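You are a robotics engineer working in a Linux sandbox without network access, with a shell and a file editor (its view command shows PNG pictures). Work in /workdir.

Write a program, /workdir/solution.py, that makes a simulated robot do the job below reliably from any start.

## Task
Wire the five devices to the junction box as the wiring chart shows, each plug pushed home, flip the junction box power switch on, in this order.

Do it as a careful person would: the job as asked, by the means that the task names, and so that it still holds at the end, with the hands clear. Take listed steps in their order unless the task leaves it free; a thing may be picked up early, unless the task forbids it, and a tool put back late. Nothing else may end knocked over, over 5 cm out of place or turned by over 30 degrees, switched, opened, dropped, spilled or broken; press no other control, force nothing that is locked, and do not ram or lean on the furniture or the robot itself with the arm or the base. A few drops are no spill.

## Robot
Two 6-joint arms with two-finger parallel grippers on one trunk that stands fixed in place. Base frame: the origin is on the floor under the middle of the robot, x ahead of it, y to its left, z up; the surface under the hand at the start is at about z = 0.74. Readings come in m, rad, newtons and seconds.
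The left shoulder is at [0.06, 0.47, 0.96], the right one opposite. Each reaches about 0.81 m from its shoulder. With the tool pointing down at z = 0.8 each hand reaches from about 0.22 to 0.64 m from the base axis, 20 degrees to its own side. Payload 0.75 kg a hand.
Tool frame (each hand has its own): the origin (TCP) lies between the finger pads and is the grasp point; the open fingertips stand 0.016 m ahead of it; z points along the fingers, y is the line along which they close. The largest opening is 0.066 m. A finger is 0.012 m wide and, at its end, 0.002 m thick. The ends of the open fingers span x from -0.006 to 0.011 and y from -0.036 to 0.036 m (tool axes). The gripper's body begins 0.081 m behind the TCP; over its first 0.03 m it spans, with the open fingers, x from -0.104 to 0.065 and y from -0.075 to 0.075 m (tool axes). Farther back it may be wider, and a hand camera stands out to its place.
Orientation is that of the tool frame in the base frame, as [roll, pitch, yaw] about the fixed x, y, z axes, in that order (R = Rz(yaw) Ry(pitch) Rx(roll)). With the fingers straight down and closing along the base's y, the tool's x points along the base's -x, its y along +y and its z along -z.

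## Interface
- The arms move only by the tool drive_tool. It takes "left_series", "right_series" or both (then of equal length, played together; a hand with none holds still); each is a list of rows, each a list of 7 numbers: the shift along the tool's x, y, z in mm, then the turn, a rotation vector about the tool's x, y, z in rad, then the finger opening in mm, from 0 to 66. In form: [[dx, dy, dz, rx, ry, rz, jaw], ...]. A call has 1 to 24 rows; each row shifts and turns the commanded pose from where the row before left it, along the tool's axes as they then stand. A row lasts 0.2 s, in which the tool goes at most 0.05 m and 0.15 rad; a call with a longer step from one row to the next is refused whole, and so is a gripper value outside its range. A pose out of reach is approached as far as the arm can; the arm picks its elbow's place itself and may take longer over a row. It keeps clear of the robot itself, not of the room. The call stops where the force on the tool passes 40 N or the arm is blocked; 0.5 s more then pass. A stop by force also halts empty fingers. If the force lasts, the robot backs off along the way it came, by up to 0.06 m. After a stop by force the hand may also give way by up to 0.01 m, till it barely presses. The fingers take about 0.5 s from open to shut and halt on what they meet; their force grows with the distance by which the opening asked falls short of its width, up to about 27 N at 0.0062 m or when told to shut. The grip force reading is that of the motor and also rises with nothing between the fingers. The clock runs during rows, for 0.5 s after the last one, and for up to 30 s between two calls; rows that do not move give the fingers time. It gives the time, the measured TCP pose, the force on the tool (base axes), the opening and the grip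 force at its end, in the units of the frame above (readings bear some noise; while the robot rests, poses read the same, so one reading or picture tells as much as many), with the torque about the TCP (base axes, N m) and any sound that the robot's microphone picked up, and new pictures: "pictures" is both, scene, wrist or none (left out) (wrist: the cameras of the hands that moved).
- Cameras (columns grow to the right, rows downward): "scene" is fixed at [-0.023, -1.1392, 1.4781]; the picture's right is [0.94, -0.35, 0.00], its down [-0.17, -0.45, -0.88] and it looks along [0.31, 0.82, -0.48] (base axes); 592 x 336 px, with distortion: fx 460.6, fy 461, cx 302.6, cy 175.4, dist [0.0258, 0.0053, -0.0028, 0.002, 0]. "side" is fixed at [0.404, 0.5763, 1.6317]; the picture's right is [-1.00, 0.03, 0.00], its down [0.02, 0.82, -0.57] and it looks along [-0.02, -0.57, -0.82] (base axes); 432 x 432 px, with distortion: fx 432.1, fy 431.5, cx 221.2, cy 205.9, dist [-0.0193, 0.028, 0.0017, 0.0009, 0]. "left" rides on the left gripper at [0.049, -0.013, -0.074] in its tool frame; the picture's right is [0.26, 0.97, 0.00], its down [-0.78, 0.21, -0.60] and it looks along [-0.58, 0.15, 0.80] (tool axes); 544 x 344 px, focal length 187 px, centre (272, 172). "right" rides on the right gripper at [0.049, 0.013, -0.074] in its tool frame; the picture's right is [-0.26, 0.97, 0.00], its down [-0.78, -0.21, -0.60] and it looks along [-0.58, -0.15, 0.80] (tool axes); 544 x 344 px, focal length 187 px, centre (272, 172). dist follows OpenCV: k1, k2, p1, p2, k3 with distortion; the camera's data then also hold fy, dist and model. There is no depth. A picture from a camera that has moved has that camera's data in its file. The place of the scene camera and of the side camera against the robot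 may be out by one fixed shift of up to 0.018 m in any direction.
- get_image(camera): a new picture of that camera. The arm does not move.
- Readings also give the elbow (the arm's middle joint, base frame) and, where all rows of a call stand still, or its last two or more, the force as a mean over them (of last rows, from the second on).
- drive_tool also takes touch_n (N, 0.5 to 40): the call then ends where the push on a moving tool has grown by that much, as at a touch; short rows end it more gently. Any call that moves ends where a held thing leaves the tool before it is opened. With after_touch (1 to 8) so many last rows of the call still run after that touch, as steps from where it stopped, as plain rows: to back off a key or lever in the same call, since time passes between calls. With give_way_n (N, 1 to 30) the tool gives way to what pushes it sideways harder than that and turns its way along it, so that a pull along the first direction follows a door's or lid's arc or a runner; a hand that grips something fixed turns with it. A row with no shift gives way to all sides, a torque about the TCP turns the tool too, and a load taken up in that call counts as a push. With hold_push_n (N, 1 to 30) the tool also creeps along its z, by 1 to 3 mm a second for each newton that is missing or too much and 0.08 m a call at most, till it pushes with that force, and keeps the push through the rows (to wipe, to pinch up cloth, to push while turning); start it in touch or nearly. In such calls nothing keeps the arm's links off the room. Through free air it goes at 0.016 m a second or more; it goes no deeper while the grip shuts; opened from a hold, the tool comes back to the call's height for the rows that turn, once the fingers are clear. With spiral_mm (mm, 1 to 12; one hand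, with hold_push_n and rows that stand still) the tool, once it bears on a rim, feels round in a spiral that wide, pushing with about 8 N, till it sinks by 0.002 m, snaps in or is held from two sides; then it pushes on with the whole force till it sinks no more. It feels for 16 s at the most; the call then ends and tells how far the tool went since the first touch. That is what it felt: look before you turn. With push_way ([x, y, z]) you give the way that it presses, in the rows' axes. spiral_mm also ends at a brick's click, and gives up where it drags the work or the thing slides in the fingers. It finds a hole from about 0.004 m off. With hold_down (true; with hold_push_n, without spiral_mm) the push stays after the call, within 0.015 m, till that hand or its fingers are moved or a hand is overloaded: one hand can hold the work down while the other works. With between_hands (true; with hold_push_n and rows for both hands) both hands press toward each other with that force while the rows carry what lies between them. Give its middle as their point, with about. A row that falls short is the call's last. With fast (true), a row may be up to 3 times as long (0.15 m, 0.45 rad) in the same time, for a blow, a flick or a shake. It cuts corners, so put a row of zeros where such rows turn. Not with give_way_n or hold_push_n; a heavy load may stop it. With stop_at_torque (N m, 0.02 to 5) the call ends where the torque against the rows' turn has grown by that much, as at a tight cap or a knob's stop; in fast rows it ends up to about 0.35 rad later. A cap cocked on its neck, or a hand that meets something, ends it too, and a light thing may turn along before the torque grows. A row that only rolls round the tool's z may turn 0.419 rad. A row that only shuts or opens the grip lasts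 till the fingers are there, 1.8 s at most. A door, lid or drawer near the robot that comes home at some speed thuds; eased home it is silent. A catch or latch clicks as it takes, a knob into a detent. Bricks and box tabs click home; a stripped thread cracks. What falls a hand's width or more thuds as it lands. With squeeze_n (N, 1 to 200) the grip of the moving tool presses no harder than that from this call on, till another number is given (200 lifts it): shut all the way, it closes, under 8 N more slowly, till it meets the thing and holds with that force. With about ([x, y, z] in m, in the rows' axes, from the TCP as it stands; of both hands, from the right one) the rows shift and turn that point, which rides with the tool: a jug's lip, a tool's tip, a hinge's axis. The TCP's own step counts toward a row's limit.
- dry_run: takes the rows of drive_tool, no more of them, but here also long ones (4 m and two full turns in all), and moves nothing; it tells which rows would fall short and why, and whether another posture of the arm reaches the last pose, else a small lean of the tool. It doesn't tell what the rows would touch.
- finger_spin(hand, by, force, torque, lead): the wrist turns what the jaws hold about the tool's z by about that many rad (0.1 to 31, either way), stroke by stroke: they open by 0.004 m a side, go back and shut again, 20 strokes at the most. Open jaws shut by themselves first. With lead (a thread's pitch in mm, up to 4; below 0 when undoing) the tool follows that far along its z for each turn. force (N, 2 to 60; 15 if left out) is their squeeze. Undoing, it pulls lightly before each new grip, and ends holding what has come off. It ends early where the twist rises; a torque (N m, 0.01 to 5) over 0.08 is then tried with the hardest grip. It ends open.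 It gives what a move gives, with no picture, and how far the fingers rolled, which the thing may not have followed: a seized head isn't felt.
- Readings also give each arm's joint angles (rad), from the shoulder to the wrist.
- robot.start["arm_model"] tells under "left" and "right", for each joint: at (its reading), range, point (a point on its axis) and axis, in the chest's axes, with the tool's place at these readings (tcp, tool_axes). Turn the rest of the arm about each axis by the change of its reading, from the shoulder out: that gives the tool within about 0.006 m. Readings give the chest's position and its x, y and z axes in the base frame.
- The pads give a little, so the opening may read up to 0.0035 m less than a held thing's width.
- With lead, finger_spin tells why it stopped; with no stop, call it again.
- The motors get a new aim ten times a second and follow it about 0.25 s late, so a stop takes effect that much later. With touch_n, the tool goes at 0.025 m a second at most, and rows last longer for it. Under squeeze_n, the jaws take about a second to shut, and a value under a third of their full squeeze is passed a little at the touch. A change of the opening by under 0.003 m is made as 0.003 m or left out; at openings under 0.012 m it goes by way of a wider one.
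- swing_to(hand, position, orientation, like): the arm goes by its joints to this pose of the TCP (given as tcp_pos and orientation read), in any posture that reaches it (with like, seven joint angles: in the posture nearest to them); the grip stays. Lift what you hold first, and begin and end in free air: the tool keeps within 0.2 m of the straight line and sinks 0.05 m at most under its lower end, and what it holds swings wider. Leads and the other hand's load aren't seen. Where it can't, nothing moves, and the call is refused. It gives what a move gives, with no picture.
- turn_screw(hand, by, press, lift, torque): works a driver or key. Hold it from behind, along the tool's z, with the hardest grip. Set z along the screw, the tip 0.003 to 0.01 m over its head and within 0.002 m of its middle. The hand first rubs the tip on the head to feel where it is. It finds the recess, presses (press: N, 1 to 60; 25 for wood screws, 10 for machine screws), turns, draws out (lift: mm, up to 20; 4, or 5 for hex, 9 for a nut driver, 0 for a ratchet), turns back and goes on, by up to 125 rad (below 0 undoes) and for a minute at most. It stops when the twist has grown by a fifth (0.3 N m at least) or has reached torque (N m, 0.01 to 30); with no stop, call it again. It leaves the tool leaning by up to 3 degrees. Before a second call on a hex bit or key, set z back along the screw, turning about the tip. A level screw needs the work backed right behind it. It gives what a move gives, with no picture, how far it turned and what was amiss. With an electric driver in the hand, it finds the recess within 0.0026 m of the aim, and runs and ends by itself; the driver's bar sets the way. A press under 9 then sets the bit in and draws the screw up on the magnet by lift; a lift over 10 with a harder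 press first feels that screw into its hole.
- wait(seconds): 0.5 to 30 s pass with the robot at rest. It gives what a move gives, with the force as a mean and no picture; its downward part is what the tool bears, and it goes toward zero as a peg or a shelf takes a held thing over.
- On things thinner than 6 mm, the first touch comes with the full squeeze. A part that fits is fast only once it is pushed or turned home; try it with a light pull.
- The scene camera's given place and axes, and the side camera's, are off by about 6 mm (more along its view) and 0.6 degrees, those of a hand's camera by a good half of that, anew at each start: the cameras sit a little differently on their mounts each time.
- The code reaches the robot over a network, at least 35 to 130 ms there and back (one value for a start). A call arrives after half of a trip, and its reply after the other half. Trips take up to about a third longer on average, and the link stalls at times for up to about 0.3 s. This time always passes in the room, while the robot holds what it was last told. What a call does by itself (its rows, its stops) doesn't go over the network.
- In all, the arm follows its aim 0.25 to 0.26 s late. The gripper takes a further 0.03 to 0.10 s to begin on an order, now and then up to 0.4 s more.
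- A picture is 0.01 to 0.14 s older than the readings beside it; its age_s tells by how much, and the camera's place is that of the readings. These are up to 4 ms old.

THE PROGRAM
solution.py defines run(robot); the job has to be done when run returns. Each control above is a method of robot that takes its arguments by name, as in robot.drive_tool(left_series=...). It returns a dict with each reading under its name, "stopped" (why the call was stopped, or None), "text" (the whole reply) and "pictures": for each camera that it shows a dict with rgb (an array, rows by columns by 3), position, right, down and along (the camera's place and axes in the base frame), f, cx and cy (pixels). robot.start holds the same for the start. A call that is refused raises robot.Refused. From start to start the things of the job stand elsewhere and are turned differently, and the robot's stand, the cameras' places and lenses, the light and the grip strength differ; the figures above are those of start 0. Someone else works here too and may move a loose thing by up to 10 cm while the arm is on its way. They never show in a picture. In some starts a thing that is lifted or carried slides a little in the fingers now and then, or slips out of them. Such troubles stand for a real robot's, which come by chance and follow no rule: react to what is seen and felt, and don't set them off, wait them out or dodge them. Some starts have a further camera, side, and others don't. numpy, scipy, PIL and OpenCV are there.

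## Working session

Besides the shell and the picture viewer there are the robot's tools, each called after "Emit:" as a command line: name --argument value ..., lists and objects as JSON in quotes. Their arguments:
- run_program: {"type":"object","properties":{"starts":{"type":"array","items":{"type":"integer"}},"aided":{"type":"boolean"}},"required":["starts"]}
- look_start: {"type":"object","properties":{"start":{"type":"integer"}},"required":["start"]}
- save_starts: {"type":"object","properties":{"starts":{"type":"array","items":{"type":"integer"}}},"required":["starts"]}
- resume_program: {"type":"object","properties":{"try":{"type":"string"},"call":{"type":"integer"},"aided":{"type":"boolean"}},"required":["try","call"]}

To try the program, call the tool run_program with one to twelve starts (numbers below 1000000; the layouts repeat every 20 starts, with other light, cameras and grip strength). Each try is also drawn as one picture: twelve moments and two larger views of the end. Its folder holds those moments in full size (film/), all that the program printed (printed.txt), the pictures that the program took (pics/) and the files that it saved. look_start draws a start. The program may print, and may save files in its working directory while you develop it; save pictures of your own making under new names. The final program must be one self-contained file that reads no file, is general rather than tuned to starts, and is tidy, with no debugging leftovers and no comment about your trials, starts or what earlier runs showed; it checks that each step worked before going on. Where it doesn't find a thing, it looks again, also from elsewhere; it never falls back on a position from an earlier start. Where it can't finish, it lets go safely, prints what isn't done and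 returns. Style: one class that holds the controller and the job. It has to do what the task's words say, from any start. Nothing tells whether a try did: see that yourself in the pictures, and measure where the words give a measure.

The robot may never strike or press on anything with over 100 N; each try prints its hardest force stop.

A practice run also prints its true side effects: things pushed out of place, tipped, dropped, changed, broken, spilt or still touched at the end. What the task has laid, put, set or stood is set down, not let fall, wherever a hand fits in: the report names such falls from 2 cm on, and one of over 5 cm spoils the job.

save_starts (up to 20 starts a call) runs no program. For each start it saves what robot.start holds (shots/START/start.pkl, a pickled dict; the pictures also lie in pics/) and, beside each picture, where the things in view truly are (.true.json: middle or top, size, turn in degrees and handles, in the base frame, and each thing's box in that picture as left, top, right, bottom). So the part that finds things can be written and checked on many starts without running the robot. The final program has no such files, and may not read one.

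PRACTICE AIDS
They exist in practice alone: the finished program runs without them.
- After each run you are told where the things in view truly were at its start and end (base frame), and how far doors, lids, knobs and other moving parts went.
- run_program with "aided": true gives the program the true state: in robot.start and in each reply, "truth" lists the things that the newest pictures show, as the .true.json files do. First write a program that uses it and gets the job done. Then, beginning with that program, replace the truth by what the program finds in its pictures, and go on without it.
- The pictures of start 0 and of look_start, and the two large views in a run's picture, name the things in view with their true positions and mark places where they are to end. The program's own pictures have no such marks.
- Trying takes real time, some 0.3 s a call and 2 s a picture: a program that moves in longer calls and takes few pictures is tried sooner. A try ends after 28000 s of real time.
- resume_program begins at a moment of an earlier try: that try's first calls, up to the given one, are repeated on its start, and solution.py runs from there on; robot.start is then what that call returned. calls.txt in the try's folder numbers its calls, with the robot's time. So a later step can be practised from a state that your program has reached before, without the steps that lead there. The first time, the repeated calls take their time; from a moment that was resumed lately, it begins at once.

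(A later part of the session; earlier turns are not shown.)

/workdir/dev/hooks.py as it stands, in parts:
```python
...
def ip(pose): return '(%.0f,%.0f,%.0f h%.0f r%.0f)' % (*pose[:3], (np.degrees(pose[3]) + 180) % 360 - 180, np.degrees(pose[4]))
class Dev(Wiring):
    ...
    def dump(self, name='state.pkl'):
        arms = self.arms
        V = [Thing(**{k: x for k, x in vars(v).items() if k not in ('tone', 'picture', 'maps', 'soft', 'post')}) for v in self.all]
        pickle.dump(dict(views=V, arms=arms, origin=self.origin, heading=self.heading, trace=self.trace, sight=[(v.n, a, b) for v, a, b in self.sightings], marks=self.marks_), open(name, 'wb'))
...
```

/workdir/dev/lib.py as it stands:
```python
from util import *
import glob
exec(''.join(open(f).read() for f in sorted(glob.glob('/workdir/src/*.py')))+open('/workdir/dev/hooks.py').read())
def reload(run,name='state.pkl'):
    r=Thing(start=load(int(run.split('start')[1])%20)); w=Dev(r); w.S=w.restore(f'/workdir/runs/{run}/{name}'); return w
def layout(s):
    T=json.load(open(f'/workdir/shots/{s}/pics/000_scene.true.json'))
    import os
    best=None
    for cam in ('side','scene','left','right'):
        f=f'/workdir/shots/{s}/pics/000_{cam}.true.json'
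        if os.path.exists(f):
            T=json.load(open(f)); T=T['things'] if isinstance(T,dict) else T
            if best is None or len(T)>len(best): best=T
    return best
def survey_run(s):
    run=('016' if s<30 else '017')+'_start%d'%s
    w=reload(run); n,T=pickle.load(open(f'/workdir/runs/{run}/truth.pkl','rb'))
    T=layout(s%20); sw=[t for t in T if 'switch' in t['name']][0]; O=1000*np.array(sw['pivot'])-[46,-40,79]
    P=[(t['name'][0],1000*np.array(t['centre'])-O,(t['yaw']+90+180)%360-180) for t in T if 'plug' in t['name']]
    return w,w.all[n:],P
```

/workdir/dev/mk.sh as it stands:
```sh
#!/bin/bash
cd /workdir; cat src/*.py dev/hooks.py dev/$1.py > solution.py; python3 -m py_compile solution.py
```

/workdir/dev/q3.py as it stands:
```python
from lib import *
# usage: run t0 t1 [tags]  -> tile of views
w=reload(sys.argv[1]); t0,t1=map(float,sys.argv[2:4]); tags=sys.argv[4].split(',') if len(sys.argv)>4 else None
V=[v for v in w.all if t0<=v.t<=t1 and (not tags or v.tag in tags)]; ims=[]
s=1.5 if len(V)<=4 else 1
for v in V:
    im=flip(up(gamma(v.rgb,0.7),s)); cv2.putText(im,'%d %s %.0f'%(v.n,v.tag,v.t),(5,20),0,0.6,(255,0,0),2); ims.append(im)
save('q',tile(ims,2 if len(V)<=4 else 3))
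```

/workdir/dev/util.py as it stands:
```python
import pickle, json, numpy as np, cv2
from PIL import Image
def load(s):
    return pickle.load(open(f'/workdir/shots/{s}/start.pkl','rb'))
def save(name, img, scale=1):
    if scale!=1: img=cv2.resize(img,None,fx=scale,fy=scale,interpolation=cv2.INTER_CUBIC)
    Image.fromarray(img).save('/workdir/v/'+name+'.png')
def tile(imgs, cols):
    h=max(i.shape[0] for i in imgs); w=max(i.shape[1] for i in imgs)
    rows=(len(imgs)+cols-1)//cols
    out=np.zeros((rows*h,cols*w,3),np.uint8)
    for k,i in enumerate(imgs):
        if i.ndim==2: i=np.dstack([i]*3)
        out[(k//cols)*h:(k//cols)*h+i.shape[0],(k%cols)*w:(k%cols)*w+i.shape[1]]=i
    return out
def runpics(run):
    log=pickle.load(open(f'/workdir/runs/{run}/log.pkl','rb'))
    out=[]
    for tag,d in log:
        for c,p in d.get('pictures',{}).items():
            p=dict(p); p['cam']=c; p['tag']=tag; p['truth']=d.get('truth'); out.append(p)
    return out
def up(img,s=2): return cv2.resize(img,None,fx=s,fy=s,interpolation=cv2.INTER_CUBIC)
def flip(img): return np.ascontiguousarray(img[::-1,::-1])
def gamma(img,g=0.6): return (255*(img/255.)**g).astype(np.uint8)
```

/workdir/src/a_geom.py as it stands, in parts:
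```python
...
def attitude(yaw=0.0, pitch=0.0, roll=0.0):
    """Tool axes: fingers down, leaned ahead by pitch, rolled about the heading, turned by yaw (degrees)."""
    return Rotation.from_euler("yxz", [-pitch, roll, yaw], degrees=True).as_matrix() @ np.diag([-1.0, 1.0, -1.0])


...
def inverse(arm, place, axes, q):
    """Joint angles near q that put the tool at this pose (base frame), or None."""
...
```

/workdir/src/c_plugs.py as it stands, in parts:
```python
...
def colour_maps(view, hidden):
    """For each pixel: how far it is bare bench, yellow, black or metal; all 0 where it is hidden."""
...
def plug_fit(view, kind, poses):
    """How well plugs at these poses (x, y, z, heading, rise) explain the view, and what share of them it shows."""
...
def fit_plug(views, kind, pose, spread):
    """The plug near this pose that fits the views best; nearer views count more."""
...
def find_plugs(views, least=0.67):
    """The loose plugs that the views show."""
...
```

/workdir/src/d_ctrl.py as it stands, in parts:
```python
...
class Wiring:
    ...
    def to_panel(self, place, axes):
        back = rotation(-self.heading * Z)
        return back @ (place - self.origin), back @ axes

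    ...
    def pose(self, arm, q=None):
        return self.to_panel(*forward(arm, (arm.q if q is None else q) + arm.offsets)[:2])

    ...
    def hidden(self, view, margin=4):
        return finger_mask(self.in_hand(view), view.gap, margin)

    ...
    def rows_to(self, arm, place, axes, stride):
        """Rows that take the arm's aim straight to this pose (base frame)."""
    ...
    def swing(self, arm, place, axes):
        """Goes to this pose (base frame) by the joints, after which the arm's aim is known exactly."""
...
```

```bash
cd /workdir; cat src/c_plugs.py; cd dev; python3 tr.py '029*'
```

```text
# ---------------------------------------------------------------- plugs

KINDS = ("yellow", "black")
RADII = {"yellow": (4.0, 7.0, 6.5), "black": (5.5, 8.2, 7.7)}  # of the tip, the metal ring and the body
BENCH_EDGE = -248.0
TOUCH, HOME = -24.0, -14.0  # where a plug's middle is as its tip meets the socket, and when it is home


def on_bench(points):
    x, y = points[..., 0], points[..., 1]
    return (x > BENCH_EDGE + 3) & (x < 140) & (np.abs(y) < 580) & ((x < -8) | (y > 270) | (y < -329))


def direction(heading, rise=0.0):
    return np.stack(np.broadcast_arrays(np.cos(heading) * np.cos(rise), np.sin(heading) * np.cos(rise), np.sin(rise)), -1)


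def colour_maps(view, hidden):
    """For each pixel: how far it is bare bench, yellow, black or metal; all 0 where it is hidden."""
    pixels = np.stack(np.meshgrid(*map(np.arange, hidden.shape[::-1])), -1)
    bench = on_bench(on_level(view, pixels, 0)) & (hidden < 0.5) & (rays(view, pixels)[..., 2] < -0.3)
    usual = np.median(view.rgb[bench if bench.any() else hidden < 0.5], axis=0).astype(np.uint8)
    ground = cv2.medianBlur(np.where(bench[..., None], view.rgb, usual), 2 * int(32 * view.f / max(view.place[2], 80)) + 1)
    rgb, ground = view.rgb + np.float32(12), ground + np.float32(12)
    light = np.log(rgb[..., 2] / ground[..., 2])
    warmth = (np.log(rgb[..., 0] / ground[..., 0]) - light) / np.maximum(np.log(ground[..., 2] / ground[..., 0]), 0.2)
    strange = np.hypot(light / np.where(light < 0, 0.8, 0.3), np.maximum(warmth, 0) / 0.45)
    yellow = np.clip((rgb[..., :2].min(2) - rgb[..., 2]) / rgb.max(2) / 0.5 - 0.1, 0, 1)
    grey = np.clip((strange - 0.55) / 0.9, 0, 1) * (1 - yellow)
    metal = grey * np.clip((light + 0.55) / 0.6, 0, 1)
    return (np.dstack([1 - yellow - grey, yellow, grey - metal, metal]) * (1 - hidden[..., None])).astype(np.float32)


def plug_pattern(kind):
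    """Points on and about a plug (along it, across it, toward the camera), their parts and the colours that suit."""
    tip, ring, body = RADII[kind]
    black, beside_black = (0, 0, 1, 0.55), (1, 0.8, 0, 0.3)
    own, beside = ((0, 1, 0, 0), (1, 0, 0.8, 0.8)) if kind == "yellow" else (black, beside_black)
    rows = []
    for part, stations, radii, colour, about in ((0, np.linspace(-12.5, 4.7, 7), body, own, beside),
                                                 (1, (-22, -19, -16), (3.0, 3.5, 4.0), own, beside),
                                                 (2, (7.5, 10.5, 13.5), ring, (0.1, 0, 0.15, 1), (1, 0.6, 0.6, 0)),
                                                 (3, (18.5, 20.5, 22.5), tip, black, beside_black)):
        for s, r in np.broadcast(stations, radii):
            rows += [(s, u, np.sqrt(r * r - u * u), part, *colour) for u in np.linspace(1 - r, r - 1, 5)]
            rows += [(s, u, 0, 4, *about) for u in (-r - 3, -r - 1.2, r + 1.2, r + 3)]
    rows += [(s, u, tip / 2, 4, *beside_black) for s in (28, 30) for u in (-3, 0, 3)]
    rows += [(s, 0, 1, 1, *own) for s in (-26, -29)]
    rows = np.array(rows, np.float32)
    parts = rows[:, 3:4] == np.arange(5)
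    return Thing(points=rows[:, :3], colours=rows[:, 4:], parts=(parts / parts.sum(0)).astype(np.float32))


PATTERNS = {kind: plug_pattern(kind) for kind in KINDS}
PART_WEIGHTS = np.array([0.28, 0.09, 0.22, 0.11, 0.30])  # body, boot, ring, tip, surroundings


def plug_fit(view, kind, poses):
    """How well plugs at these poses (x, y, z, heading, rise) explain the view, and what share of them it shows."""
    pattern = PATTERNS[kind]
    along = direction(poses[:, 3], poses[:, 4])
    across = unit(np.cross(along, view.place - poses[:, :3]))
    points = poses[:, None, :3] + pattern.points @ np.stack([along, across, np.cross(across, along)], 1)
    seen = sample(view.maps, project(view, points))
    shown = seen.sum(-1) @ pattern.parts
    fits = (seen * pattern.colours).sum(-1) @ pattern.parts + 0.5 * (1 - shown)
    return np.exp(np.log(0.05 + 0.95 * fits) @ PART_WEIGHTS), shown @ PART_WEIGHTS


def climb(score, start, spread, rounds=9, count=160):
    """The values near start with the best score, by drawing ever closer samples about the best ones."""
    random = np.random.default_rng(0)
    middle, cover = np.array(start, float), np.diag(np.square(spread))
    for _ in range(rounds):
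        tried = np.vstack([middle, random.multivariate_normal(middle, cover, count)])
        best = tried[np.argsort(-score(tried))[:count // 8]]
        cover = 0.15 * cover + 0.85 * (best - middle).T @ (best - middle) / len(best)
        middle = best.mean(0)
    return middle


def fit_plug(views, kind, pose, spread):
    """The plug near this pose that fits the views best; nearer views count more."""
    shares = np.array([plug_fit(view, kind, np.array([pose]))[1][0] for view in views])
    weights = np.array([np.linalg.norm(view.place - pose[:3]) ** -2 for view in views]) * shares ** 2 * (shares > 0.6)
    if not weights.any():
        return Thing(kind=kind, pose=np.array(pose), score=0.0, socket=None)
    rest = RADII[kind][1]

    def fit(poses):
        return sum(w * plug_fit(view, kind, poses)[0] for view, w in zip(views, weights / weights.sum()) if w)

    def lying(poses):
        height = poses[:, 2] - rest
        return -0.012 * np.log1p((height / 2.5) ** 2 + (poses[:, 4] / 0.08) ** 2) - 0.02 * np.maximum(-height, 0)

    pose = climb(lambda poses: fit(poses) + lying(poses), pose, spread)
    score = float(fit(pose[None])[0])
    if pose[2] < rest + 3:
        pose[2], pose[4] = rest, 0.0
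    return Thing(kind=kind, pose=pose, score=score, socket=None)


def plug_guesses(view, kind):
    """Rough poses of what looks like a plug of this kind on the bench, the likeliest first."""
    cells = np.stack(np.meshgrid(np.arange(-250, 140, 3.0), np.arange(-580, 580, 3.0), [RADII[kind][1]]), -1)[:, :, 0]
    seen = sample(view.maps, project(view, cells))
    thick = cv2.blur(seen @ PATTERNS[kind].colours[0], (3, 3))
    cells = cells[(thick > 0.62) & on_bench(cells) & (unit(view.place - cells)[..., 2] > 0.55)][:1300]
    if not len(cells):
        return []
    headings = np.radians(np.arange(0, 360, 15))
    poses = np.array([(*(cell + 3 * along), heading, 0) for cell in cells for heading, along in zip(headings, direction(headings))])
    scores = np.concatenate([plug_fit(view, kind, poses[k:k + 1000])[0] for k in range(0, len(poses), 1000)])
    guesses = []
    while scores.max() > 0.58:
        guesses.append((scores.max(), poses[scores.argmax()]))
        scores[np.linalg.norm(poses[:, :3] - guesses[-1][1][:3], axis=1) < 13] = 0
    return guesses


def paint_out(view, plug, colour):
    """Fills the plug's outline in the view's colour maps."""
    ends = plug.pose[:3] + np.outer((-20, 20), direction(*plug.pose[3:]))
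    width = 2 * RADII[plug.kind][1] * view.f / max((plug.pose[:3] - view.place) @ view.axes[:, 2], 30)
    a, b = np.clip(project(view, ends), -9999, 9999).round().astype(int)
    mask = cv2.line(np.zeros(view.maps.shape[:2], np.uint8), tuple(a), tuple(b), 1, int(width) + 1) > 0
    view.maps[mask] = view.maps[mask].sum(-1, keepdims=True) * np.float32(colour)


def find_plugs(views, least=0.67):
    """The loose plugs that the views show."""
    views = [Thing(**{**vars(view), "maps": view.maps.copy()}) for view in views]
    guesses = [(score, kind, view, pose) for view in views for kind in KINDS for score, pose in plug_guesses(view, kind)]
    plugs = []
    for _, kind, view, pose in sorted(guesses, key=lambda g: -g[0]):
        if plug_fit(view, kind, pose[None])[0] < 0.55:
            continue
        plug = fit_plug(views, kind, pose, (2, 2, 1, 0.1, 0.04))
        if plug.score < least + 0.05:
            ray = view.place - pose[:3]
            raised = [fit_plug(views, kind, pose + np.r_[ray / ray[2] * height, 0, 0], (3, 3, 6, 0.1, 0.3)) for height in (14, 32)]
            plug = max([plug] + [p for p in raised if p.score > plug.score + 0.06], key=lambda p: p.score)
        if plug.score > least and on_bench(plug.pose):
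            plugs.append(plug)
            for other in views:
                paint_out(other, plug, (0.6, 0.1, 0.2, 0.1))
    return plugs


def seated_plug(name):
    y, kind, _ = SOCKETS[name]
    return Thing(kind=kind, pose=np.array([HOME, y, SOCKET_Z, 0, 0]), score=1.0, socket=name)


def seat_gap(view, name, hidden):
    """How clearly the view shows a plug's ring at this socket, and how far that stands out (mm); None if unseen."""
    y, kind, _ = SOCKETS[name]
    _, ring, body = RADII[kind]
    middle = np.array([HOME + 6, y, SOCKET_Z])
    across = unit(np.cross(X, view.place - middle))
    gaps = np.arange(-4, 11, 0.5)
    arcs = np.array([[s * X + r * (np.sin(a) * across + np.cos(a) * np.cross(across, X)) for s in stations
                      for a in np.linspace(-0.9, 0.9, 7)] for r, stations in ((body, (-1, -2, -3.5, -7)), (ring, (1, 2, 3.5, 6)))])
    pixels = project(view, middle + arcs.reshape(-1, 3) - gaps[:, None, None] * X)
    if sample(hidden, pixels[4:-8], 1.0).max() > 0.1 or unit(view.place - middle)[2] < 0.5:
        return None
    rgb = sample(view.rgb, pixels).reshape(len(gaps), 2, -1, 3) + 12.0
    level = np.log(rgb[..., 2] / rgb[..., 0] if kind == "yellow" else rgb.mean(-1)).mean(-1)
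    step = level[:, 1] - level[:, 0]
    return step.max(), gaps[step.argmax()]
20 [-96.0, -100.0] > [-160.0, -210.0] | other (-55,0,8 h-22 r0) > (-93,-35,8 h12 r0)
20 [-159.0, 112.0] > X5 | other (-158,210,8 h3 r0) > (-155,156,8 h73 r0)
20 [-44.0, 309.0] > X2 | other (-90,415,7 h24 r0) > (-115,213,7 h47 r0)
20 [-72.0, -313.0] > X3 | other (-69,-428,7 h1 r0) > (-114,-230,7 h-64 r0)
24 [-158.0, 108.0] > X5 | other (-159,211,8 h3 r0) > (-155,155,8 h74 r0)
24 [-159.0, -269.0] > X3 | other (-159,-373,7 h-6 r0) > (-148,-186,7 h-60 r0)
24 [-82.0, 320.0] > X2 | other (-21,414,7 h-9 r0) > (-106,212,7 h40 r0)
25 [-55.0, 421.0] > [-160.0, 490.0] | other (8,325,7 h33 r0) > (-70,360,7 h13 r0)
25 [-63.0, 133.0] > [-160.0, 330.0] | other (-82,18,8 h-10 r0) > (-120,64,11 h-48 r20)
25 [-115.0, 100.0] > [-160.0, 170.0] | other (-99,-59,7 h-1 r0) > (-112,-38,7 h-27 r0)
25 [-152.0, -2.0] > X4 | other (-97,-103,8 h30 r0) > (-79,-117,8 h1 r0)
25 [-157.0, 70.0] > cylinder switch | other (-159,175,7 h6 r0) > (-158,92,7 h78 r0)
25 [-162.0, 228.0] > X5 | other (-157,333,8 h1 r0) > (-163,153,8 h76 r0)
25 [-82.0, -301.0] > [-170.0, -220.0] | other (-75,-417,7 h2 r0) > (-103,-388,7 h-3 r0)
25 [-168.0, -219.0] > [-170.0, -175.0] | other (-103,-388,7 h-3 r0) > (-125,-361,10 h-17 r-4)
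25 [-168.0, -177.0] > X3 | other (-125,-361,10 h-17 r-4) > (-144,-241,7 h-74 r0)
29 [-127.0, -218.0] > [-160.0, -450.0] | other (-120,-100,8 h-3 r0) > (-221,-231,8 h57 r0)
29 [-158.0, -137.0] > cylinder switch | other (-160,-27,7 h-1 r0) > (-146,-14,7 h43 r0)
29 [-159.0, 175.0] > gripper valve | other (-158,69,8 h1 r0) > (-239,-220,8 h-11 r0)
29 [-50.0, -183.0] > X3 | other (-67,-297,7 h-2 r0) > (-89,-227,7 h-57 r0)
29 [-83.0, 262.0] > X2 | other (-30,364,7 h-26 r0) > (-98,208,7 h36 r0)
30 [-40.0, -399.0] > [-160.0, -490.0] | other (-75,-289,7 h18 r0) > (-105,-318,7 h9 r0)
30 [-88.0, -220.0] > [-160.0, -330.0] | other (-106,-106,8 h9 r0) > (-124,-132,8 h19 r0)
30 [-74.0, -37.0] > [-160.0, -170.0] | other (-78,80,7 h1 r0) > (-111,29,7 h21 r0)
30 [-158.0, -177.0] > cylinder switch | other (-158,-70,7 h-4 r0) > (-137,-39,7 h33 r0)
30 [-138.0, 190.0] > X2 | other (-105,301,7 h-15 r0) > (-110,268,7 h62 r0)
30 [-159.0, -334.0] > signal lamp | other (-157,-230,8 h-2 r0) > (-128,-182,8 h25 r0)
30 [-158.0, -389.0] > X3 | other (-160,-493,7 h-5 r0) > (-161,-231,7 h-80 r0)
```

```bash
cd /workdir; grep -E "survey" runs/029_start29/log.txt | sed -n 1,14p | cut -c1-330; cd dev; python3 q3.py 029_start29 344 385
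```

```text
   51 #47 survey 6 views ['y (-68,-296,7 h-10 r0) (-49,-182,7 h-10 r0) 0.69', 'y (-78,-70,7 h0 r0) (-81,46,7 h2 r0) 0.76', 'y (-84,261,7 h-27 r0) (-29,364,7 h-28 r0) 0.67', 'b (-127,-218,8 h-4 r0) (-120,-100,8 h-3 r0) 0.62', 'b (-108,-7,8 h-22 r0) (-66,100,8 h-21 r0) 0.75'] min 0.80
   92 #72 survey 4 views ['y (-68,-297,7 h-3 r0) (-50,-182,7 h-1 r0) 0.81', 'y (-79,-70,7 h1 r0) (-81,46,7 h2 r0) 0.71', 'y (-83,262,7 h-28 r0) (-30,365,7 h-27 r0) 0.63', 'b (-161,-448,8 h-5 r0) (-221,-231,8 h57 r0) 0.60', 'b (-108,-8,8 h-21 r0) (-65,101,8 h-23 r0) 0.60'] min 0.76
  125 #97 survey 5 views ['y (-67,-297,7 h-2 r0) (-49,-183,7 h-3 r0) 0.68', 'y (-156,-133,7 h-30 r0) (-84,41,7 h9 r0) 0.76', 'y (-83,262,7 h-27 r0) (-29,364,7 h-27 r0) 0.76', 'b (-160,-448,8 h-3 r0) (-221,-231,8 h59 r0) 0.62', 'b (-107,-6,8 h-23 r0) (-65,102,8 h-21 r0) 0.68'] min 0.77
  158 #122 survey 5 views ['y (-68,-297,7 h-3 r0) (-49,-183,7 h-2 r0) 0.68', 'y (-159,-138,7 h-6 r0) (-160,-28,7 h-3 r0) 0.66', 'y (-83,261,7 h-27 r0) (-29,363,7 h-27 r0) 0.76', 'b (-160,-448,8 h-3 r0) (-221,-231,8 h58 r0) 0.62', 'b (-107,-6,8 h-22 r0) (-65,102,8 h-21 r0) 0.72'] min 0.77
  194 #148 survey 5 views ['y (-67,-297,7 h-3 r0) (-49,-183,7 h-2 r0) 0.69', 'y (-158,-138,7 h-5 r0) (-160,-28,7 h-1 r0) 0.65', 'y (-83,261,7 h-27 r0) (-29,363,7 h-27 r0) 0.74', 'b (-160,-448,8 h-3 r0) (-221,-231,8 h59 r0) 0.61', 'b (-107,-5,8 h-17 r0) (-156,172,8 h20 r0) 0.64'] min 0.78
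  228 #173 survey 5 views ['y (-67,-297,7 h-3 r0) (-50,-183,7 h-1 r0) 0.68', 'y (-158,-137,7 h-6 r0) (-160,-27,7 h-1 r0) 0.78', 'y (-84,261,7 h-27 r0) (-30,363,7 h-27 r0) 0.72', 'b (-160,-448,8 h-2 r0) (-220,-231,8 h55 r0) 0.62', 'b (-157,70,8 h2 r0) (-159,176,8 h4 r0) 0.59'] min 0.79
  271 #207 survey 5 views ['y cylinder switch (-146,-14,7 h43 r0) 0.79', 'y (-68,-297,7 h-3 r0) (-49,-183,7 h-1 r0) 0.67', 'y (-83,262,7 h-27 r0) (-29,364,7 h-26 r0) 0.66', 'b (-160,-448,8 h-3 r0) (-220,-232,8 h55 r0) 0.59', 'b (-158,70,8 h2 r0) (-159,176,8 h6 r0) 0.61'] min 0.76
  312 #241 survey 5 views ['y (-67,-297,7 h-3 r0) (-50,-183,7 h-2 r0) 0.63', 'y (-83,262,7 h-28 r0) (-29,364,7 h-27 r0) 0.75', 'b (-160,-448,8 h-3 r0) (-221,-231,8 h58 r0) 0.62', 'b (-158,69,8 h1 r0) (-159,175,8 h5 r0) 0.56'] min 0.78
  366 #281 survey 6 views ['y (-68,-297,7 h-3 r0) (-50,-183,7 h-2 r0) 0.71', 'y (-83,262,7 h-28 r0) (-30,365,7 h-27 r0) 0.63', 'b gripper valve (-239,-220,8 h-11 r0) 0.00', 'b (-160,-447,8 h-3 r0) (-221,-231,8 h55 r0) 0.62'] min 0.74
  384 #295 survey 5 views ['y (-66,-296,7 h-2 r0) (-49,-183,7 h-2 r0) 0.65', 'y (-83,262,7 h-28 r0) (-29,365,7 h-26 r0) 0.73', 'b gripper valve (-139,40,8 h-33 r0) 0.79', 'b (-160,-448,8 h-5 r0) (-221,-231,8 h58 r0) 0.60'] min 0.75
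  428 #332 survey 5 views ['y (-67,-297,7 h-2 r0) (-50,-183,7 h-2 r0) 0.64', 'y (-83,261,7 h-27 r0) (-29,363,7 h-27 r0) 0.73', 'b (-160,-448,8 h-2 r0) (-220,-231,8 h54 r0) 0.60'] min 0.79
  472 #368 survey 6 views ['y X3 (-89,-227,7 h-57 r0) 0.74', 'y (-83,262,7 h-28 r0) (-30,364,7 h-27 r0) 0.76', 'b (-160,-446,8 h-4 r0) (-232,-247,8 h50 r0) 0.59'] min 0.75
  519 #407 survey 5 views ['y (-83,262,7 h-27 r0) (-30,364,7 h-26 r0) 0.73', 'b (-160,-447,8 h-5 r0) (-230,-245,8 h49 r0) 0.59'] min 0.78
  557 #438 survey 4 views ['y X2 (-98,208,7 h36 r0) 0.80', 'b (-160,-447,8 h-4 r0) (-232,-248,8 h48 r0) 0.57'] min 0.77
```

View /workdir/v/q.png

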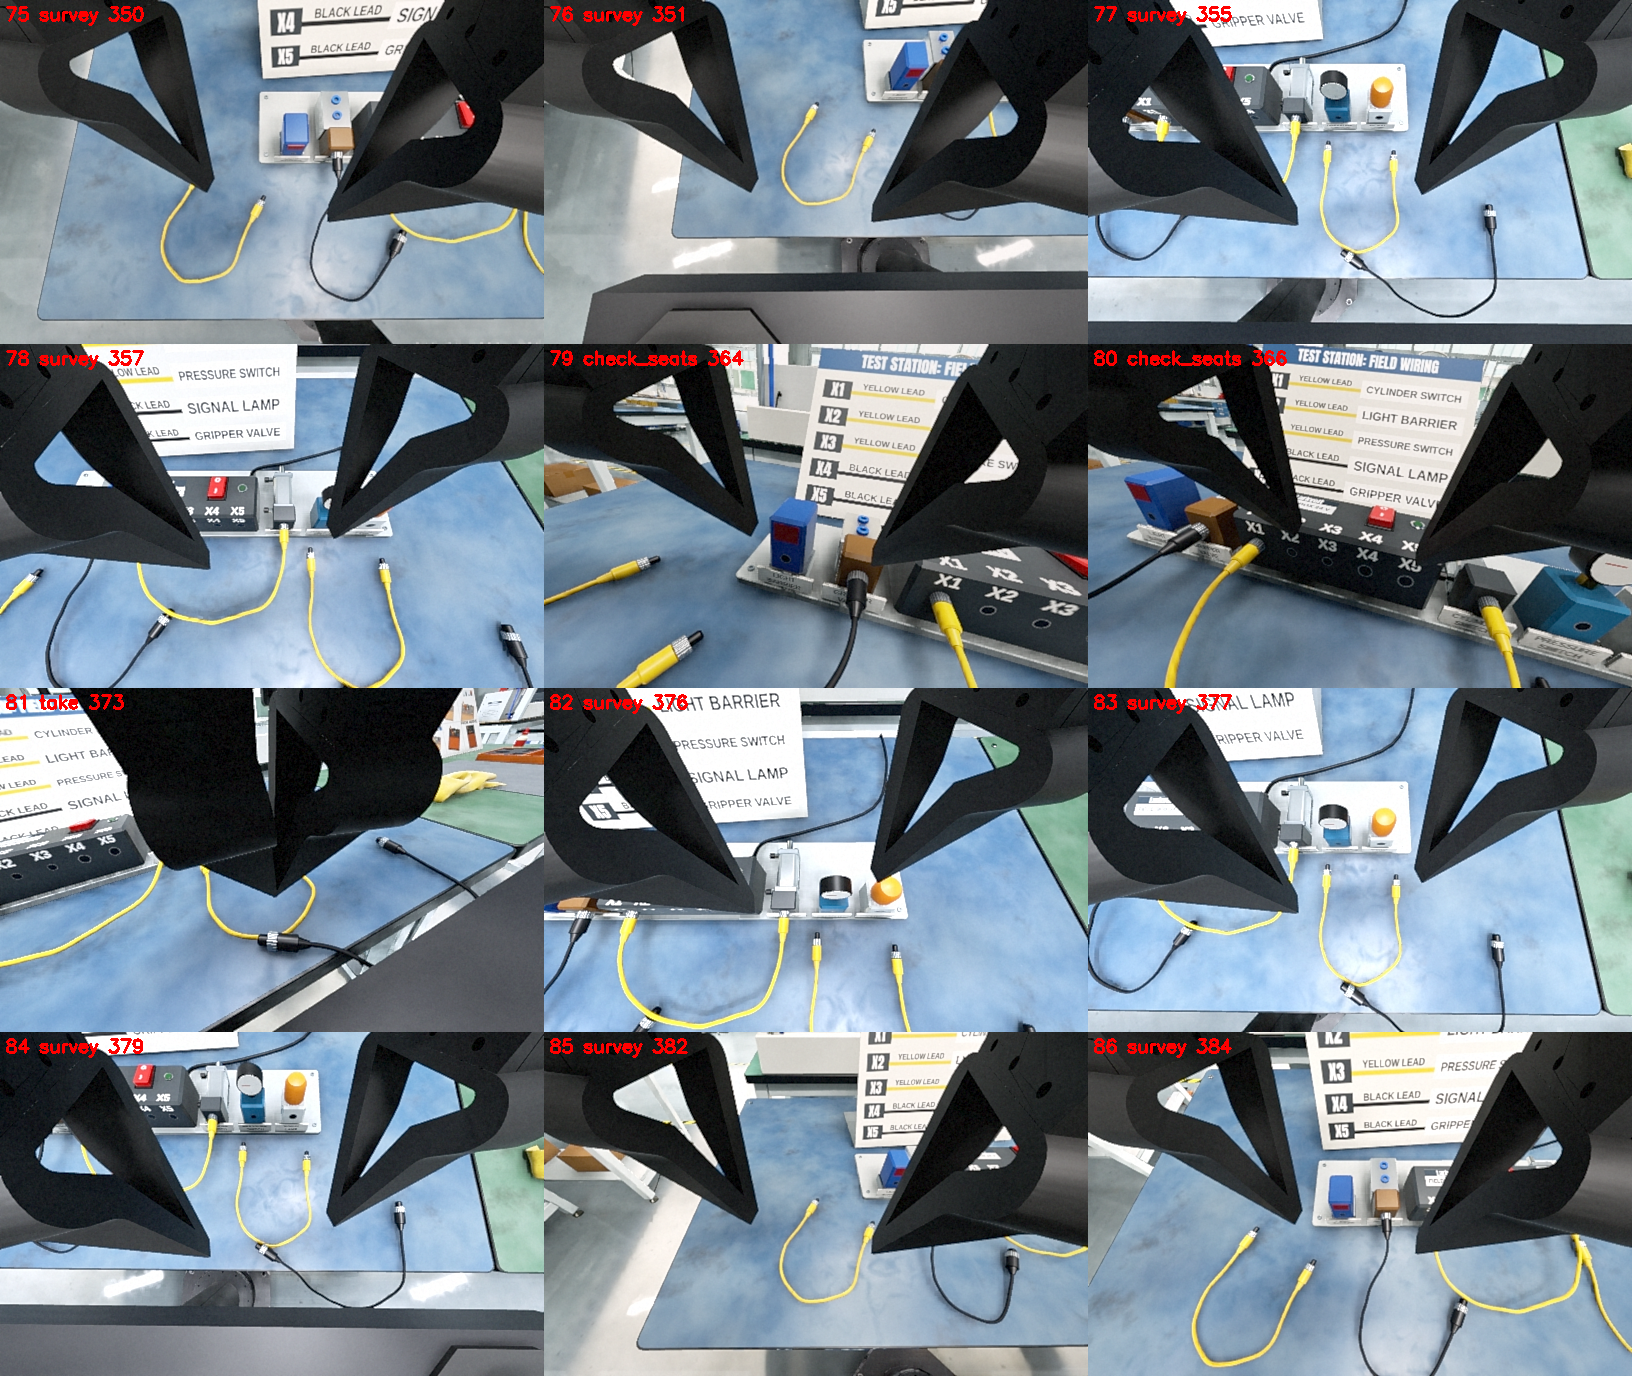

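```bash
cd /workdir/dev; python3 q3.py 029_start29 600 640 take
```

```text
(no output)
```

View /workdir/v/q.png

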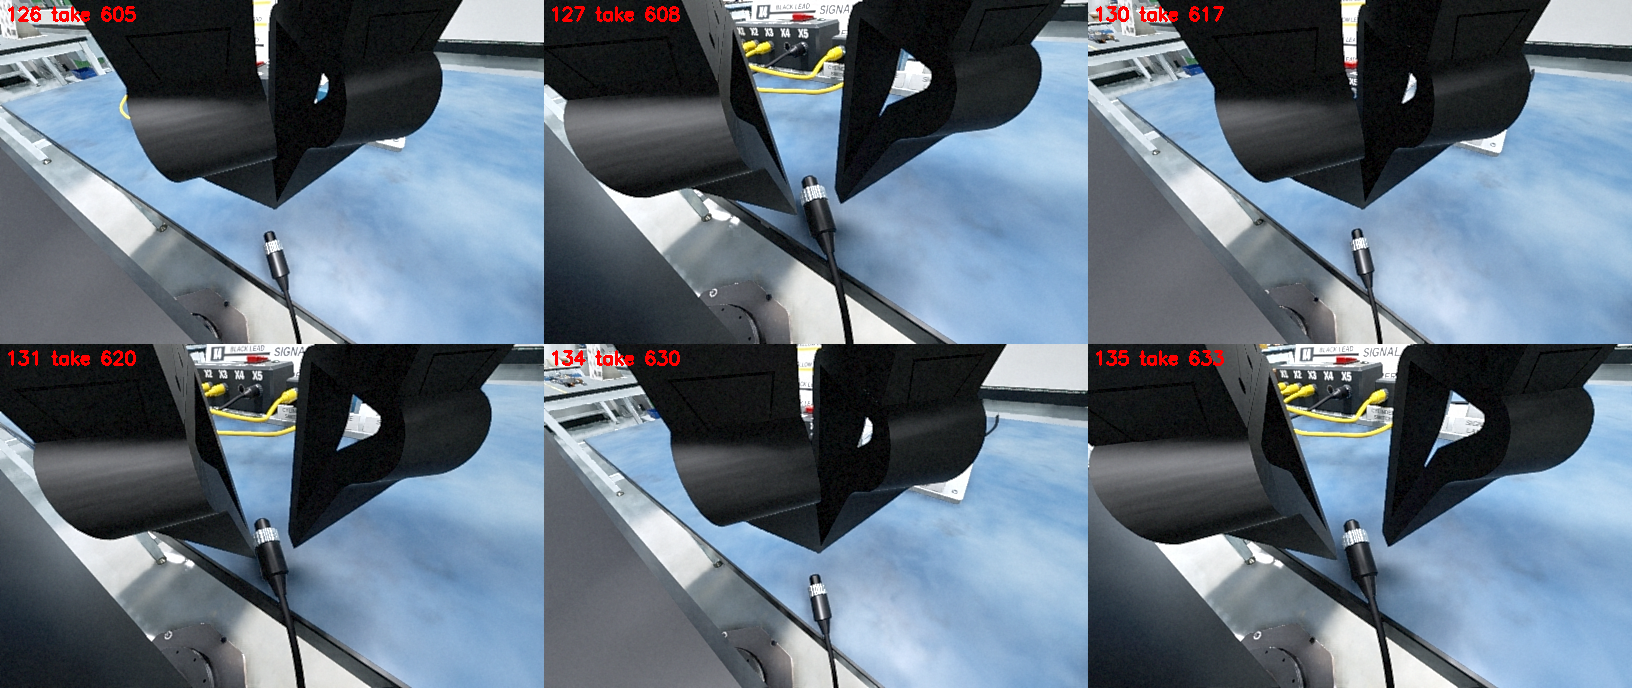

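```bash
cd /workdir/dev; cat > f1.py <<'E'
from lib import *
w=reload('029_start29')
def prep(v):
    v.maps=colour_maps(v,w.hidden(v)); v.soft=cv2.GaussianBlur(v.maps,(0,0),0.6); return v
for a,b in ((126,127),(130,131),(134,135)):
    A,B=prep(w.all[a]),prep(w.all[b]); S=[prep(w.all[k]) for k in range(a-2,a)]
    f=[p for p in find_plugs([A],0.6) if p.kind=='black']; print([ip(p.pose)+'%.2f'%p.score for p in f])
    p=fit_plug([A]+S,'black',f[0].pose,(2,2,2,.06,.05)); print(ip(p.pose),p.score,plug_fit(A,'black',p.pose[None]))
    q=fit_plug([A,B],'black',p.pose,(1.5,1.5,1,.04,.03)); print(ip(q.pose),q.score,plug_fit(B,'black',q.pose[None]), w.pose(w.arms[1],B.q)[0])
    q=fit_plug([A,B],'black',np.r_[p.pose[:2],12,p.pose[3],.3],(1.5,1.5,1,.04,.03)); print(ip(q.pose),q.score,plug_fit(B,'black',q.pose[None]))
for t in w.S['trace']:
    if 630<=t['t']<=640: print(t['t'], w.pose(w.arms[1],t['q'][1])[0], t['gap'][1], t['F'][1], t['q'][1].round(2).tolist())
E
python3 f1.py
```

```text
Traceback (most recent call last):
  File "/workdir/dev/f1.py", line 6, in <module>
    A,B=prep(w.all[a]),prep(w.all[b]); S=[prep(w.all[k]) for k in range(a-2,a)]
        ~~~~^^^^^^^^^^
  File "/workdir/dev/f1.py", line 4, in prep
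    v.maps=colour_maps(v,w.hidden(v)); v.soft=cv2.GaussianBlur(v.maps,(0,0),0.6); return v
                         ~~~~~~~~^^^
  File "<string>", line 828, in hidden
  File "<string>", line 277, in finger_mask
AttributeError: 'types.SimpleNamespace' object has no attribute 'tone'
```

```bash
cd /workdir/dev; sed -i 's/^    v.maps=colour_maps/    v.tone=tone(v.rgb); v.maps=colour_maps/' f1.py; python3 f1.py
```

```text
['(-230,-245,8 h48 r0)0.88']
(-231,-246,8 h48 r0) 0.8396650049530772 (array([0.9]), array([1.]))
(-230,-246,11 h47 r7) 0.8263491282650242 (array([0.8]), array([1.])) [-232.8 -248.3   44. ]
(-230,-246,8 h47 r0) 0.8257813628005232 (array([0.7]), array([1.]))
['(-230,-246,8 h48 r0)0.88']
(-231,-246,8 h48 r0) 0.8433361406921269 (array([0.9]), array([1.]))
(-231,-246,12 h48 r7) 0.8227434265570734 (array([0.8]), array([0.8])) [-232.1 -250.    43.4]
(-231,-247,12 h48 r8) 0.8243956555033136 (array([0.8]), array([0.8]))
['(-230,-246,8 h48 r0)0.88']
(-230,-246,8 h48 r0) 0.831303534276146 (array([0.9]), array([1.]))
(-230,-246,8 h47 r0) 0.8360699836262898 (array([0.7]), array([1.])) [-232.3 -249.3   44.1]
(-231,-246,11 h48 r6) 0.8297234778039743 (array([0.8]), array([1.]))
631.6 [-231.8 -249.5   44.5] 0.0 [1.1 0.3 0.2] [0.9, 0.16, 2.49, -0.03, 0.31, 0.11]
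632.8 [-232.3 -249.3   44.1] 27.0 [0.9 0.6 0.8] [0.9, 0.16, 2.5, -0.02, 0.3, 0.1]
634.3 [-231.6 -248.1   30.3] 27.0 [0.7 1.1 0.6] [0.91, 0.22, 2.5, -0.06, 0.24, 0.18]
635.5 [-232.4 -249.2   29.5] 13.299999999999999 [1.  0.6 3.8] [0.91, 0.22, 2.5, -0.06, 0.25, 0.18]
636.4 [-234.3 -251.6   42.3] 13.299999999999999 [-0.5  0.7 -1.2] [0.91, 0.17, 2.49, -0.05, 0.32, 0.16]
637.4 [-234.5 -252.2   42.2] 22.3 [ 0.1  0.8 -1.5] [0.91, 0.17, 2.49, -0.05, 0.32, 0.16]
638.8 [-236.5 -254.4  113.6] 22.3 [-0.7 -0.1 -0.7] [0.91, -0.08, 2.44, -0.03, 0.63, 0.15]
```

```bash
cd /workdir/dev; cat > f2.py <<'E'
from lib import *
for r in ['029_start20','029_start24','029_start25','029_start29','029_start30']:
    w=reload(r); Q=np.array([t['q'] for t in w.S['trace']]).reshape(-1,6)
    print(r,Q.min(0).round(2).tolist(),Q.max(0).round(2).tolist())
print(w.arms[0].limits.round(2).tolist())
w=reload('029_start29')
for t in w.S['trace']:
    if 634<=t['t']<=636: print([l for l in t['text'].split('\n') if not l.startswith(('left','right','chest'))], w.to_panel(*t['aims'][1])[0])
E
python3 f2.py
```

```text
029_start20 [-0.23, -0.61, 0.63, -0.94, 0.17, -0.48] [1.22, 1.04, 2.4, 0.39, 2.0, 2.53]
029_start24 [-0.04, -0.61, 0.64, -1.32, 0.21, -0.27] [1.23, 1.1, 2.51, 0.39, 2.07, 2.46]
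029_start25 [-0.73, -0.62, 0.38, -1.95, 0.16, -1.89] [1.25, 1.03, 2.66, 1.2, 1.99, 2.54]
029_start29 [-0.03, -0.61, 0.71, -0.81, 0.15, -0.27] [1.25, 1.11, 2.5, 0.33, 1.98, 2.18]
029_start30 [-0.03, -0.61, 0.61, -1.15, 0.19, -0.31] [1.11, 1.1, 2.45, 0.38, 2.03, 2.41]
[[-3.05, 3.05], [-1.82, 1.22], [0.03, 3.11], [-3.05, 3.05], [-1.83, 2.2], [-3.05, 3.05]]
['t: 634.3'] [-230.4 -242.4   16.9]
['t: 635.5'] [-230.4 -242.4   16.9]
```

```bash
cd /workdir; cat > dev/e16.py <<'E'
def run(robot):
    w = Dev(robot); arm = w.arms[1]
    w.swing(arm, np.array([330., -300, 880]), attitude(0, 10))
    out = []
    for y, (yaw, pitch) in itertools.product((-100, -250, -400), ((0, 20), (0, 0), (48, 10), (-48, 10), (48, 20), (0, 42), (180, 20))):
        save = arm.aim; rows = []; xs = list(range(340, 190, -10)); qs = []
        for x in xs:
            rows += w.rows_to(arm, np.array([x, y, 758.]), attitude(yaw, pitch), 9999)
            q = inverse(arm, np.array([x, y, 758.]), attitude(yaw, pitch), arm.q); qs.append(None if q is None else round(q[4], 2))
        arm.aim = save
        try: t = robot.dry_run(right_series=rows)['text']
        except robot.Refused as e: t = str(e)
        out.append((y, yaw, pitch, t, qs))
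    pickle.dump(out, open('out.pkl', 'wb'))
E
dev/mk.sh e16
```

```text
(no output)
```

Emit:
run_program --starts '[29]' --aided true

```text
start 29: the program ran to its end; ended at 4 s after 22 calls; force stops 0; side effects: none; picture: runs/030_start29/film.png
truly, at the start (base frame, m): yellow lead middle [0.328, 0.357, 0.743]; yellow plug middle [0.441, 0.364, 0.747], turned -118.0 degrees; yellow plug middle [0.387, 0.261, 0.747], turned -118.0 degrees; black lead middle [0.25, -0.155, 0.745]; black plug middle [0.35, -0.101, 0.748], turned -92.0 degrees; black plug middle [0.343, -0.219, 0.749], turned -93.0 degrees; yellow lead middle [0.317, -0.225, 0.743]; yellow plug middle [0.422, -0.182, 0.747], turned -99.0 degrees; yellow plug middle [0.404, -0.297, 0.747], turned -99.0 degrees; black lead middle [0.294, 0.082, 0.743]; black plug middle [0.405, 0.101, 0.748], turned -111.0 degrees; black plug middle [0.363, -0.007, 0.748], turned -111.0 degrees; yellow lead middle [0.294, -0.014, 0.745]; yellow plug middle [0.389, 0.047, 0.747], turned -88.0 degrees; yellow plug middle [0.392, -0.069, 0.747], turned -88.0 degrees; junction box power switch middle [0.516, -0.04, 0.819], turned to -7.0 degrees (shut -7.0, open 7.0)
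truly, at the end (base frame, m): yellow lead middle [0.328, 0.357, 0.743]; yellow plug middle [0.441, 0.364, 0.747], turned -118.0 degrees; yellow plug middle [0.387, 0.261, 0.747], turned -118.0 degrees; black lead middle [0.25, -0.155, 0.745]; black plug middle [0.35, -0.101, 0.748], turned -92.0 degrees; black plug middle [0.343, -0.219, 0.749], turned -93.0 degrees; yellow lead middle [0.317, -0.225, 0.743]; yellow plug middle [0.422, -0.182, 0.747], turned -99.0 degrees; yellow plug middle [0.404, -0.297, 0.747], turned -99.0 degrees; black lead middle [0.294, 0.082, 0.743]; black plug middle [0.405, 0.101, 0.748], turned -111.0 degrees; black plug middle [0.363, -0.007, 0.748], turned -111.0 degrees; yellow lead middle [0.294, -0.014, 0.745]; yellow plug middle [0.389, 0.047, 0.747], turned -88.0 degrees; yellow plug middle [0.392, -0.069, 0.747], turned -88.0 degrees; junction box power switch middle [0.516, -0.04, 0.819], turned to -7.0 degrees (shut -7.0, open 7.0)
truly, parts that move: junction box power switch turns from -7 (shut) to 7 (open) degrees: -7 at the start, -7 to -7 on the way, -7 at the end
```

```bash
cd /workdir; python3 -c "
import pickle,re
o=pickle.load(open('runs/030_start29/out.pkl','rb'))
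print(o[9][3][:900])
for y,yaw,p,t,qs in o:
    r=re.findall(r'rows? (\d+)',t); print(y,yaw,p, r[:1] and 350-10*int(r[0]), r[:1] and qs[int(r[0])-1], re.sub(r'\s+',' ',t)[:150])
"
```

```text
right hand would fall short: row 11, 12, 13, 14, 15 (row 11: the arm would meet the robot's body; short by 0.012 m and 0.0 rad; no clear posture reaches the last pose from here)
-100 0 20 260 0.62 right hand would fall short: row 9, 10, 11, 12, 13, 14, 15 (row 9: the arm would meet the robot's body; short by 0.008 m and 0.0 rad; no clear posture
-100 0 0 230 0.72 right hand would fall short: row 12, 13, 14, 15 (row 12: the arm would meet the robot's body; short by 0.007 m and 0.0 rad; no clear posture reaches t
-100 48 10 240 0.48 right hand would fall short: row 11, 12, 13, 14, 15 (row 11: the arm would meet the robot's body; short by 0.012 m and 0.0 rad; no clear posture reach
-100 -48 10 240 0.85 right hand would fall short: row 11, 12, 13, 14, 15 (row 11: the arm would meet the robot's body; short by 0.012 m and 0.0 rad; no clear posture reach
-100 48 20 260 0.25 right hand would fall short: row 9, 10, 11, 12, 13, 14, 15 (row 9: the arm would meet the robot's body; short by 0.004 m and 0.0 rad; no clear posture
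-100 0 42 290 0.76 right hand would fall short: row 6, 7, 8, 9, 10, 11, 12, 13, 14, 15 (row 6: the arm would meet the robot's body; short by 0.013 m and 0.0 rad; no clea
-100 180 20 [] [] every row is in reach
-250 0 20 260 0.34 right hand would fall short: row 9, 10, 11, 12, 13, 14, 15 (row 9: the arm would meet the robot's body; short by 0.008 m and 0.0 rad; no clear posture
-250 0 0 230 0.45 right hand would fall short: row 12, 13, 14, 15 (row 12: the arm would meet the robot's body; short by 0.009 m and 0.0 rad; no clear posture reaches t
-250 48 10 240 0.21 right hand would fall short: row 11, 12, 13, 14, 15 (row 11: the arm would meet the robot's body; short by 0.012 m and 0.0 rad; no clear posture reach
-250 -48 10 240 0.54 right hand would fall short: row 11, 12, 13, 14, 15 (row 11: the arm would meet the robot's body; short by 0.012 m and 0.0 rad; no clear posture reach
-250 48 20 270 -0.03 right hand would fall short: row 8, 9, 10, 11, 12, 13, 14, 15 (row 8: the arm can't take that pose from this posture; short by 0.006 m and 0.0 rad; no
-250 0 42 290 0.68 right hand would fall short: row 6, 7, 8, 9, 10, 11, 12, 13, 14, 15 (row 6: the arm would meet the robot's body; short by 0.006 m and 0.0 rad; no clea
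-250 180 20 [] [] every row is in reach
-400 0 20 260 0.25 right hand would fall short: row 9, 10, 11, 12, 13, 14, 15 (row 9: the arm would meet the robot's body; short by 0.007 m and 0.0 rad; no clear posture
-400 0 0 230 0.27 right hand would fall short: row 12, 13, 14, 15 (row 12: the arm would meet the robot's body; short by 0.008 m and 0.0 rad; no clear posture reaches t
-400 48 10 240 0.11 right hand would fall short: row 11, 12, 13, 14, 15 (row 11: the arm would meet the robot's body; short by 0.012 m and 0.0 rad; no clear posture reach
-400 -48 10 240 0.28 right hand would fall short: row 11, 12, 13, 14, 15 (row 11: the arm would meet the robot's body; short by 0.012 m and 0.0 rad; no clear posture reach
-400 48 20 260 0.26 right hand would fall short: row 9, 10, 11, 12, 13, 14, 15 (row 9: the arm would meet the robot's body; short by 0.004 m and 0.0 rad; no clear posture
-400 0 42 340 0.79 right hand would fall short: row 1, 2, 3, 4, 5, 6, 7, 8, 9, 10, 11, 12, 13, 14, 15 (row 1: joint 6 at its end (1 is at the shoulder); short by 0.017 m
-400 180 20 210 0.64 right hand would fall short: row 14, 15 (row 14: the arm would meet the robot's body; short by 0.012 m and 0.0 rad; no clear posture reaches the last 
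```

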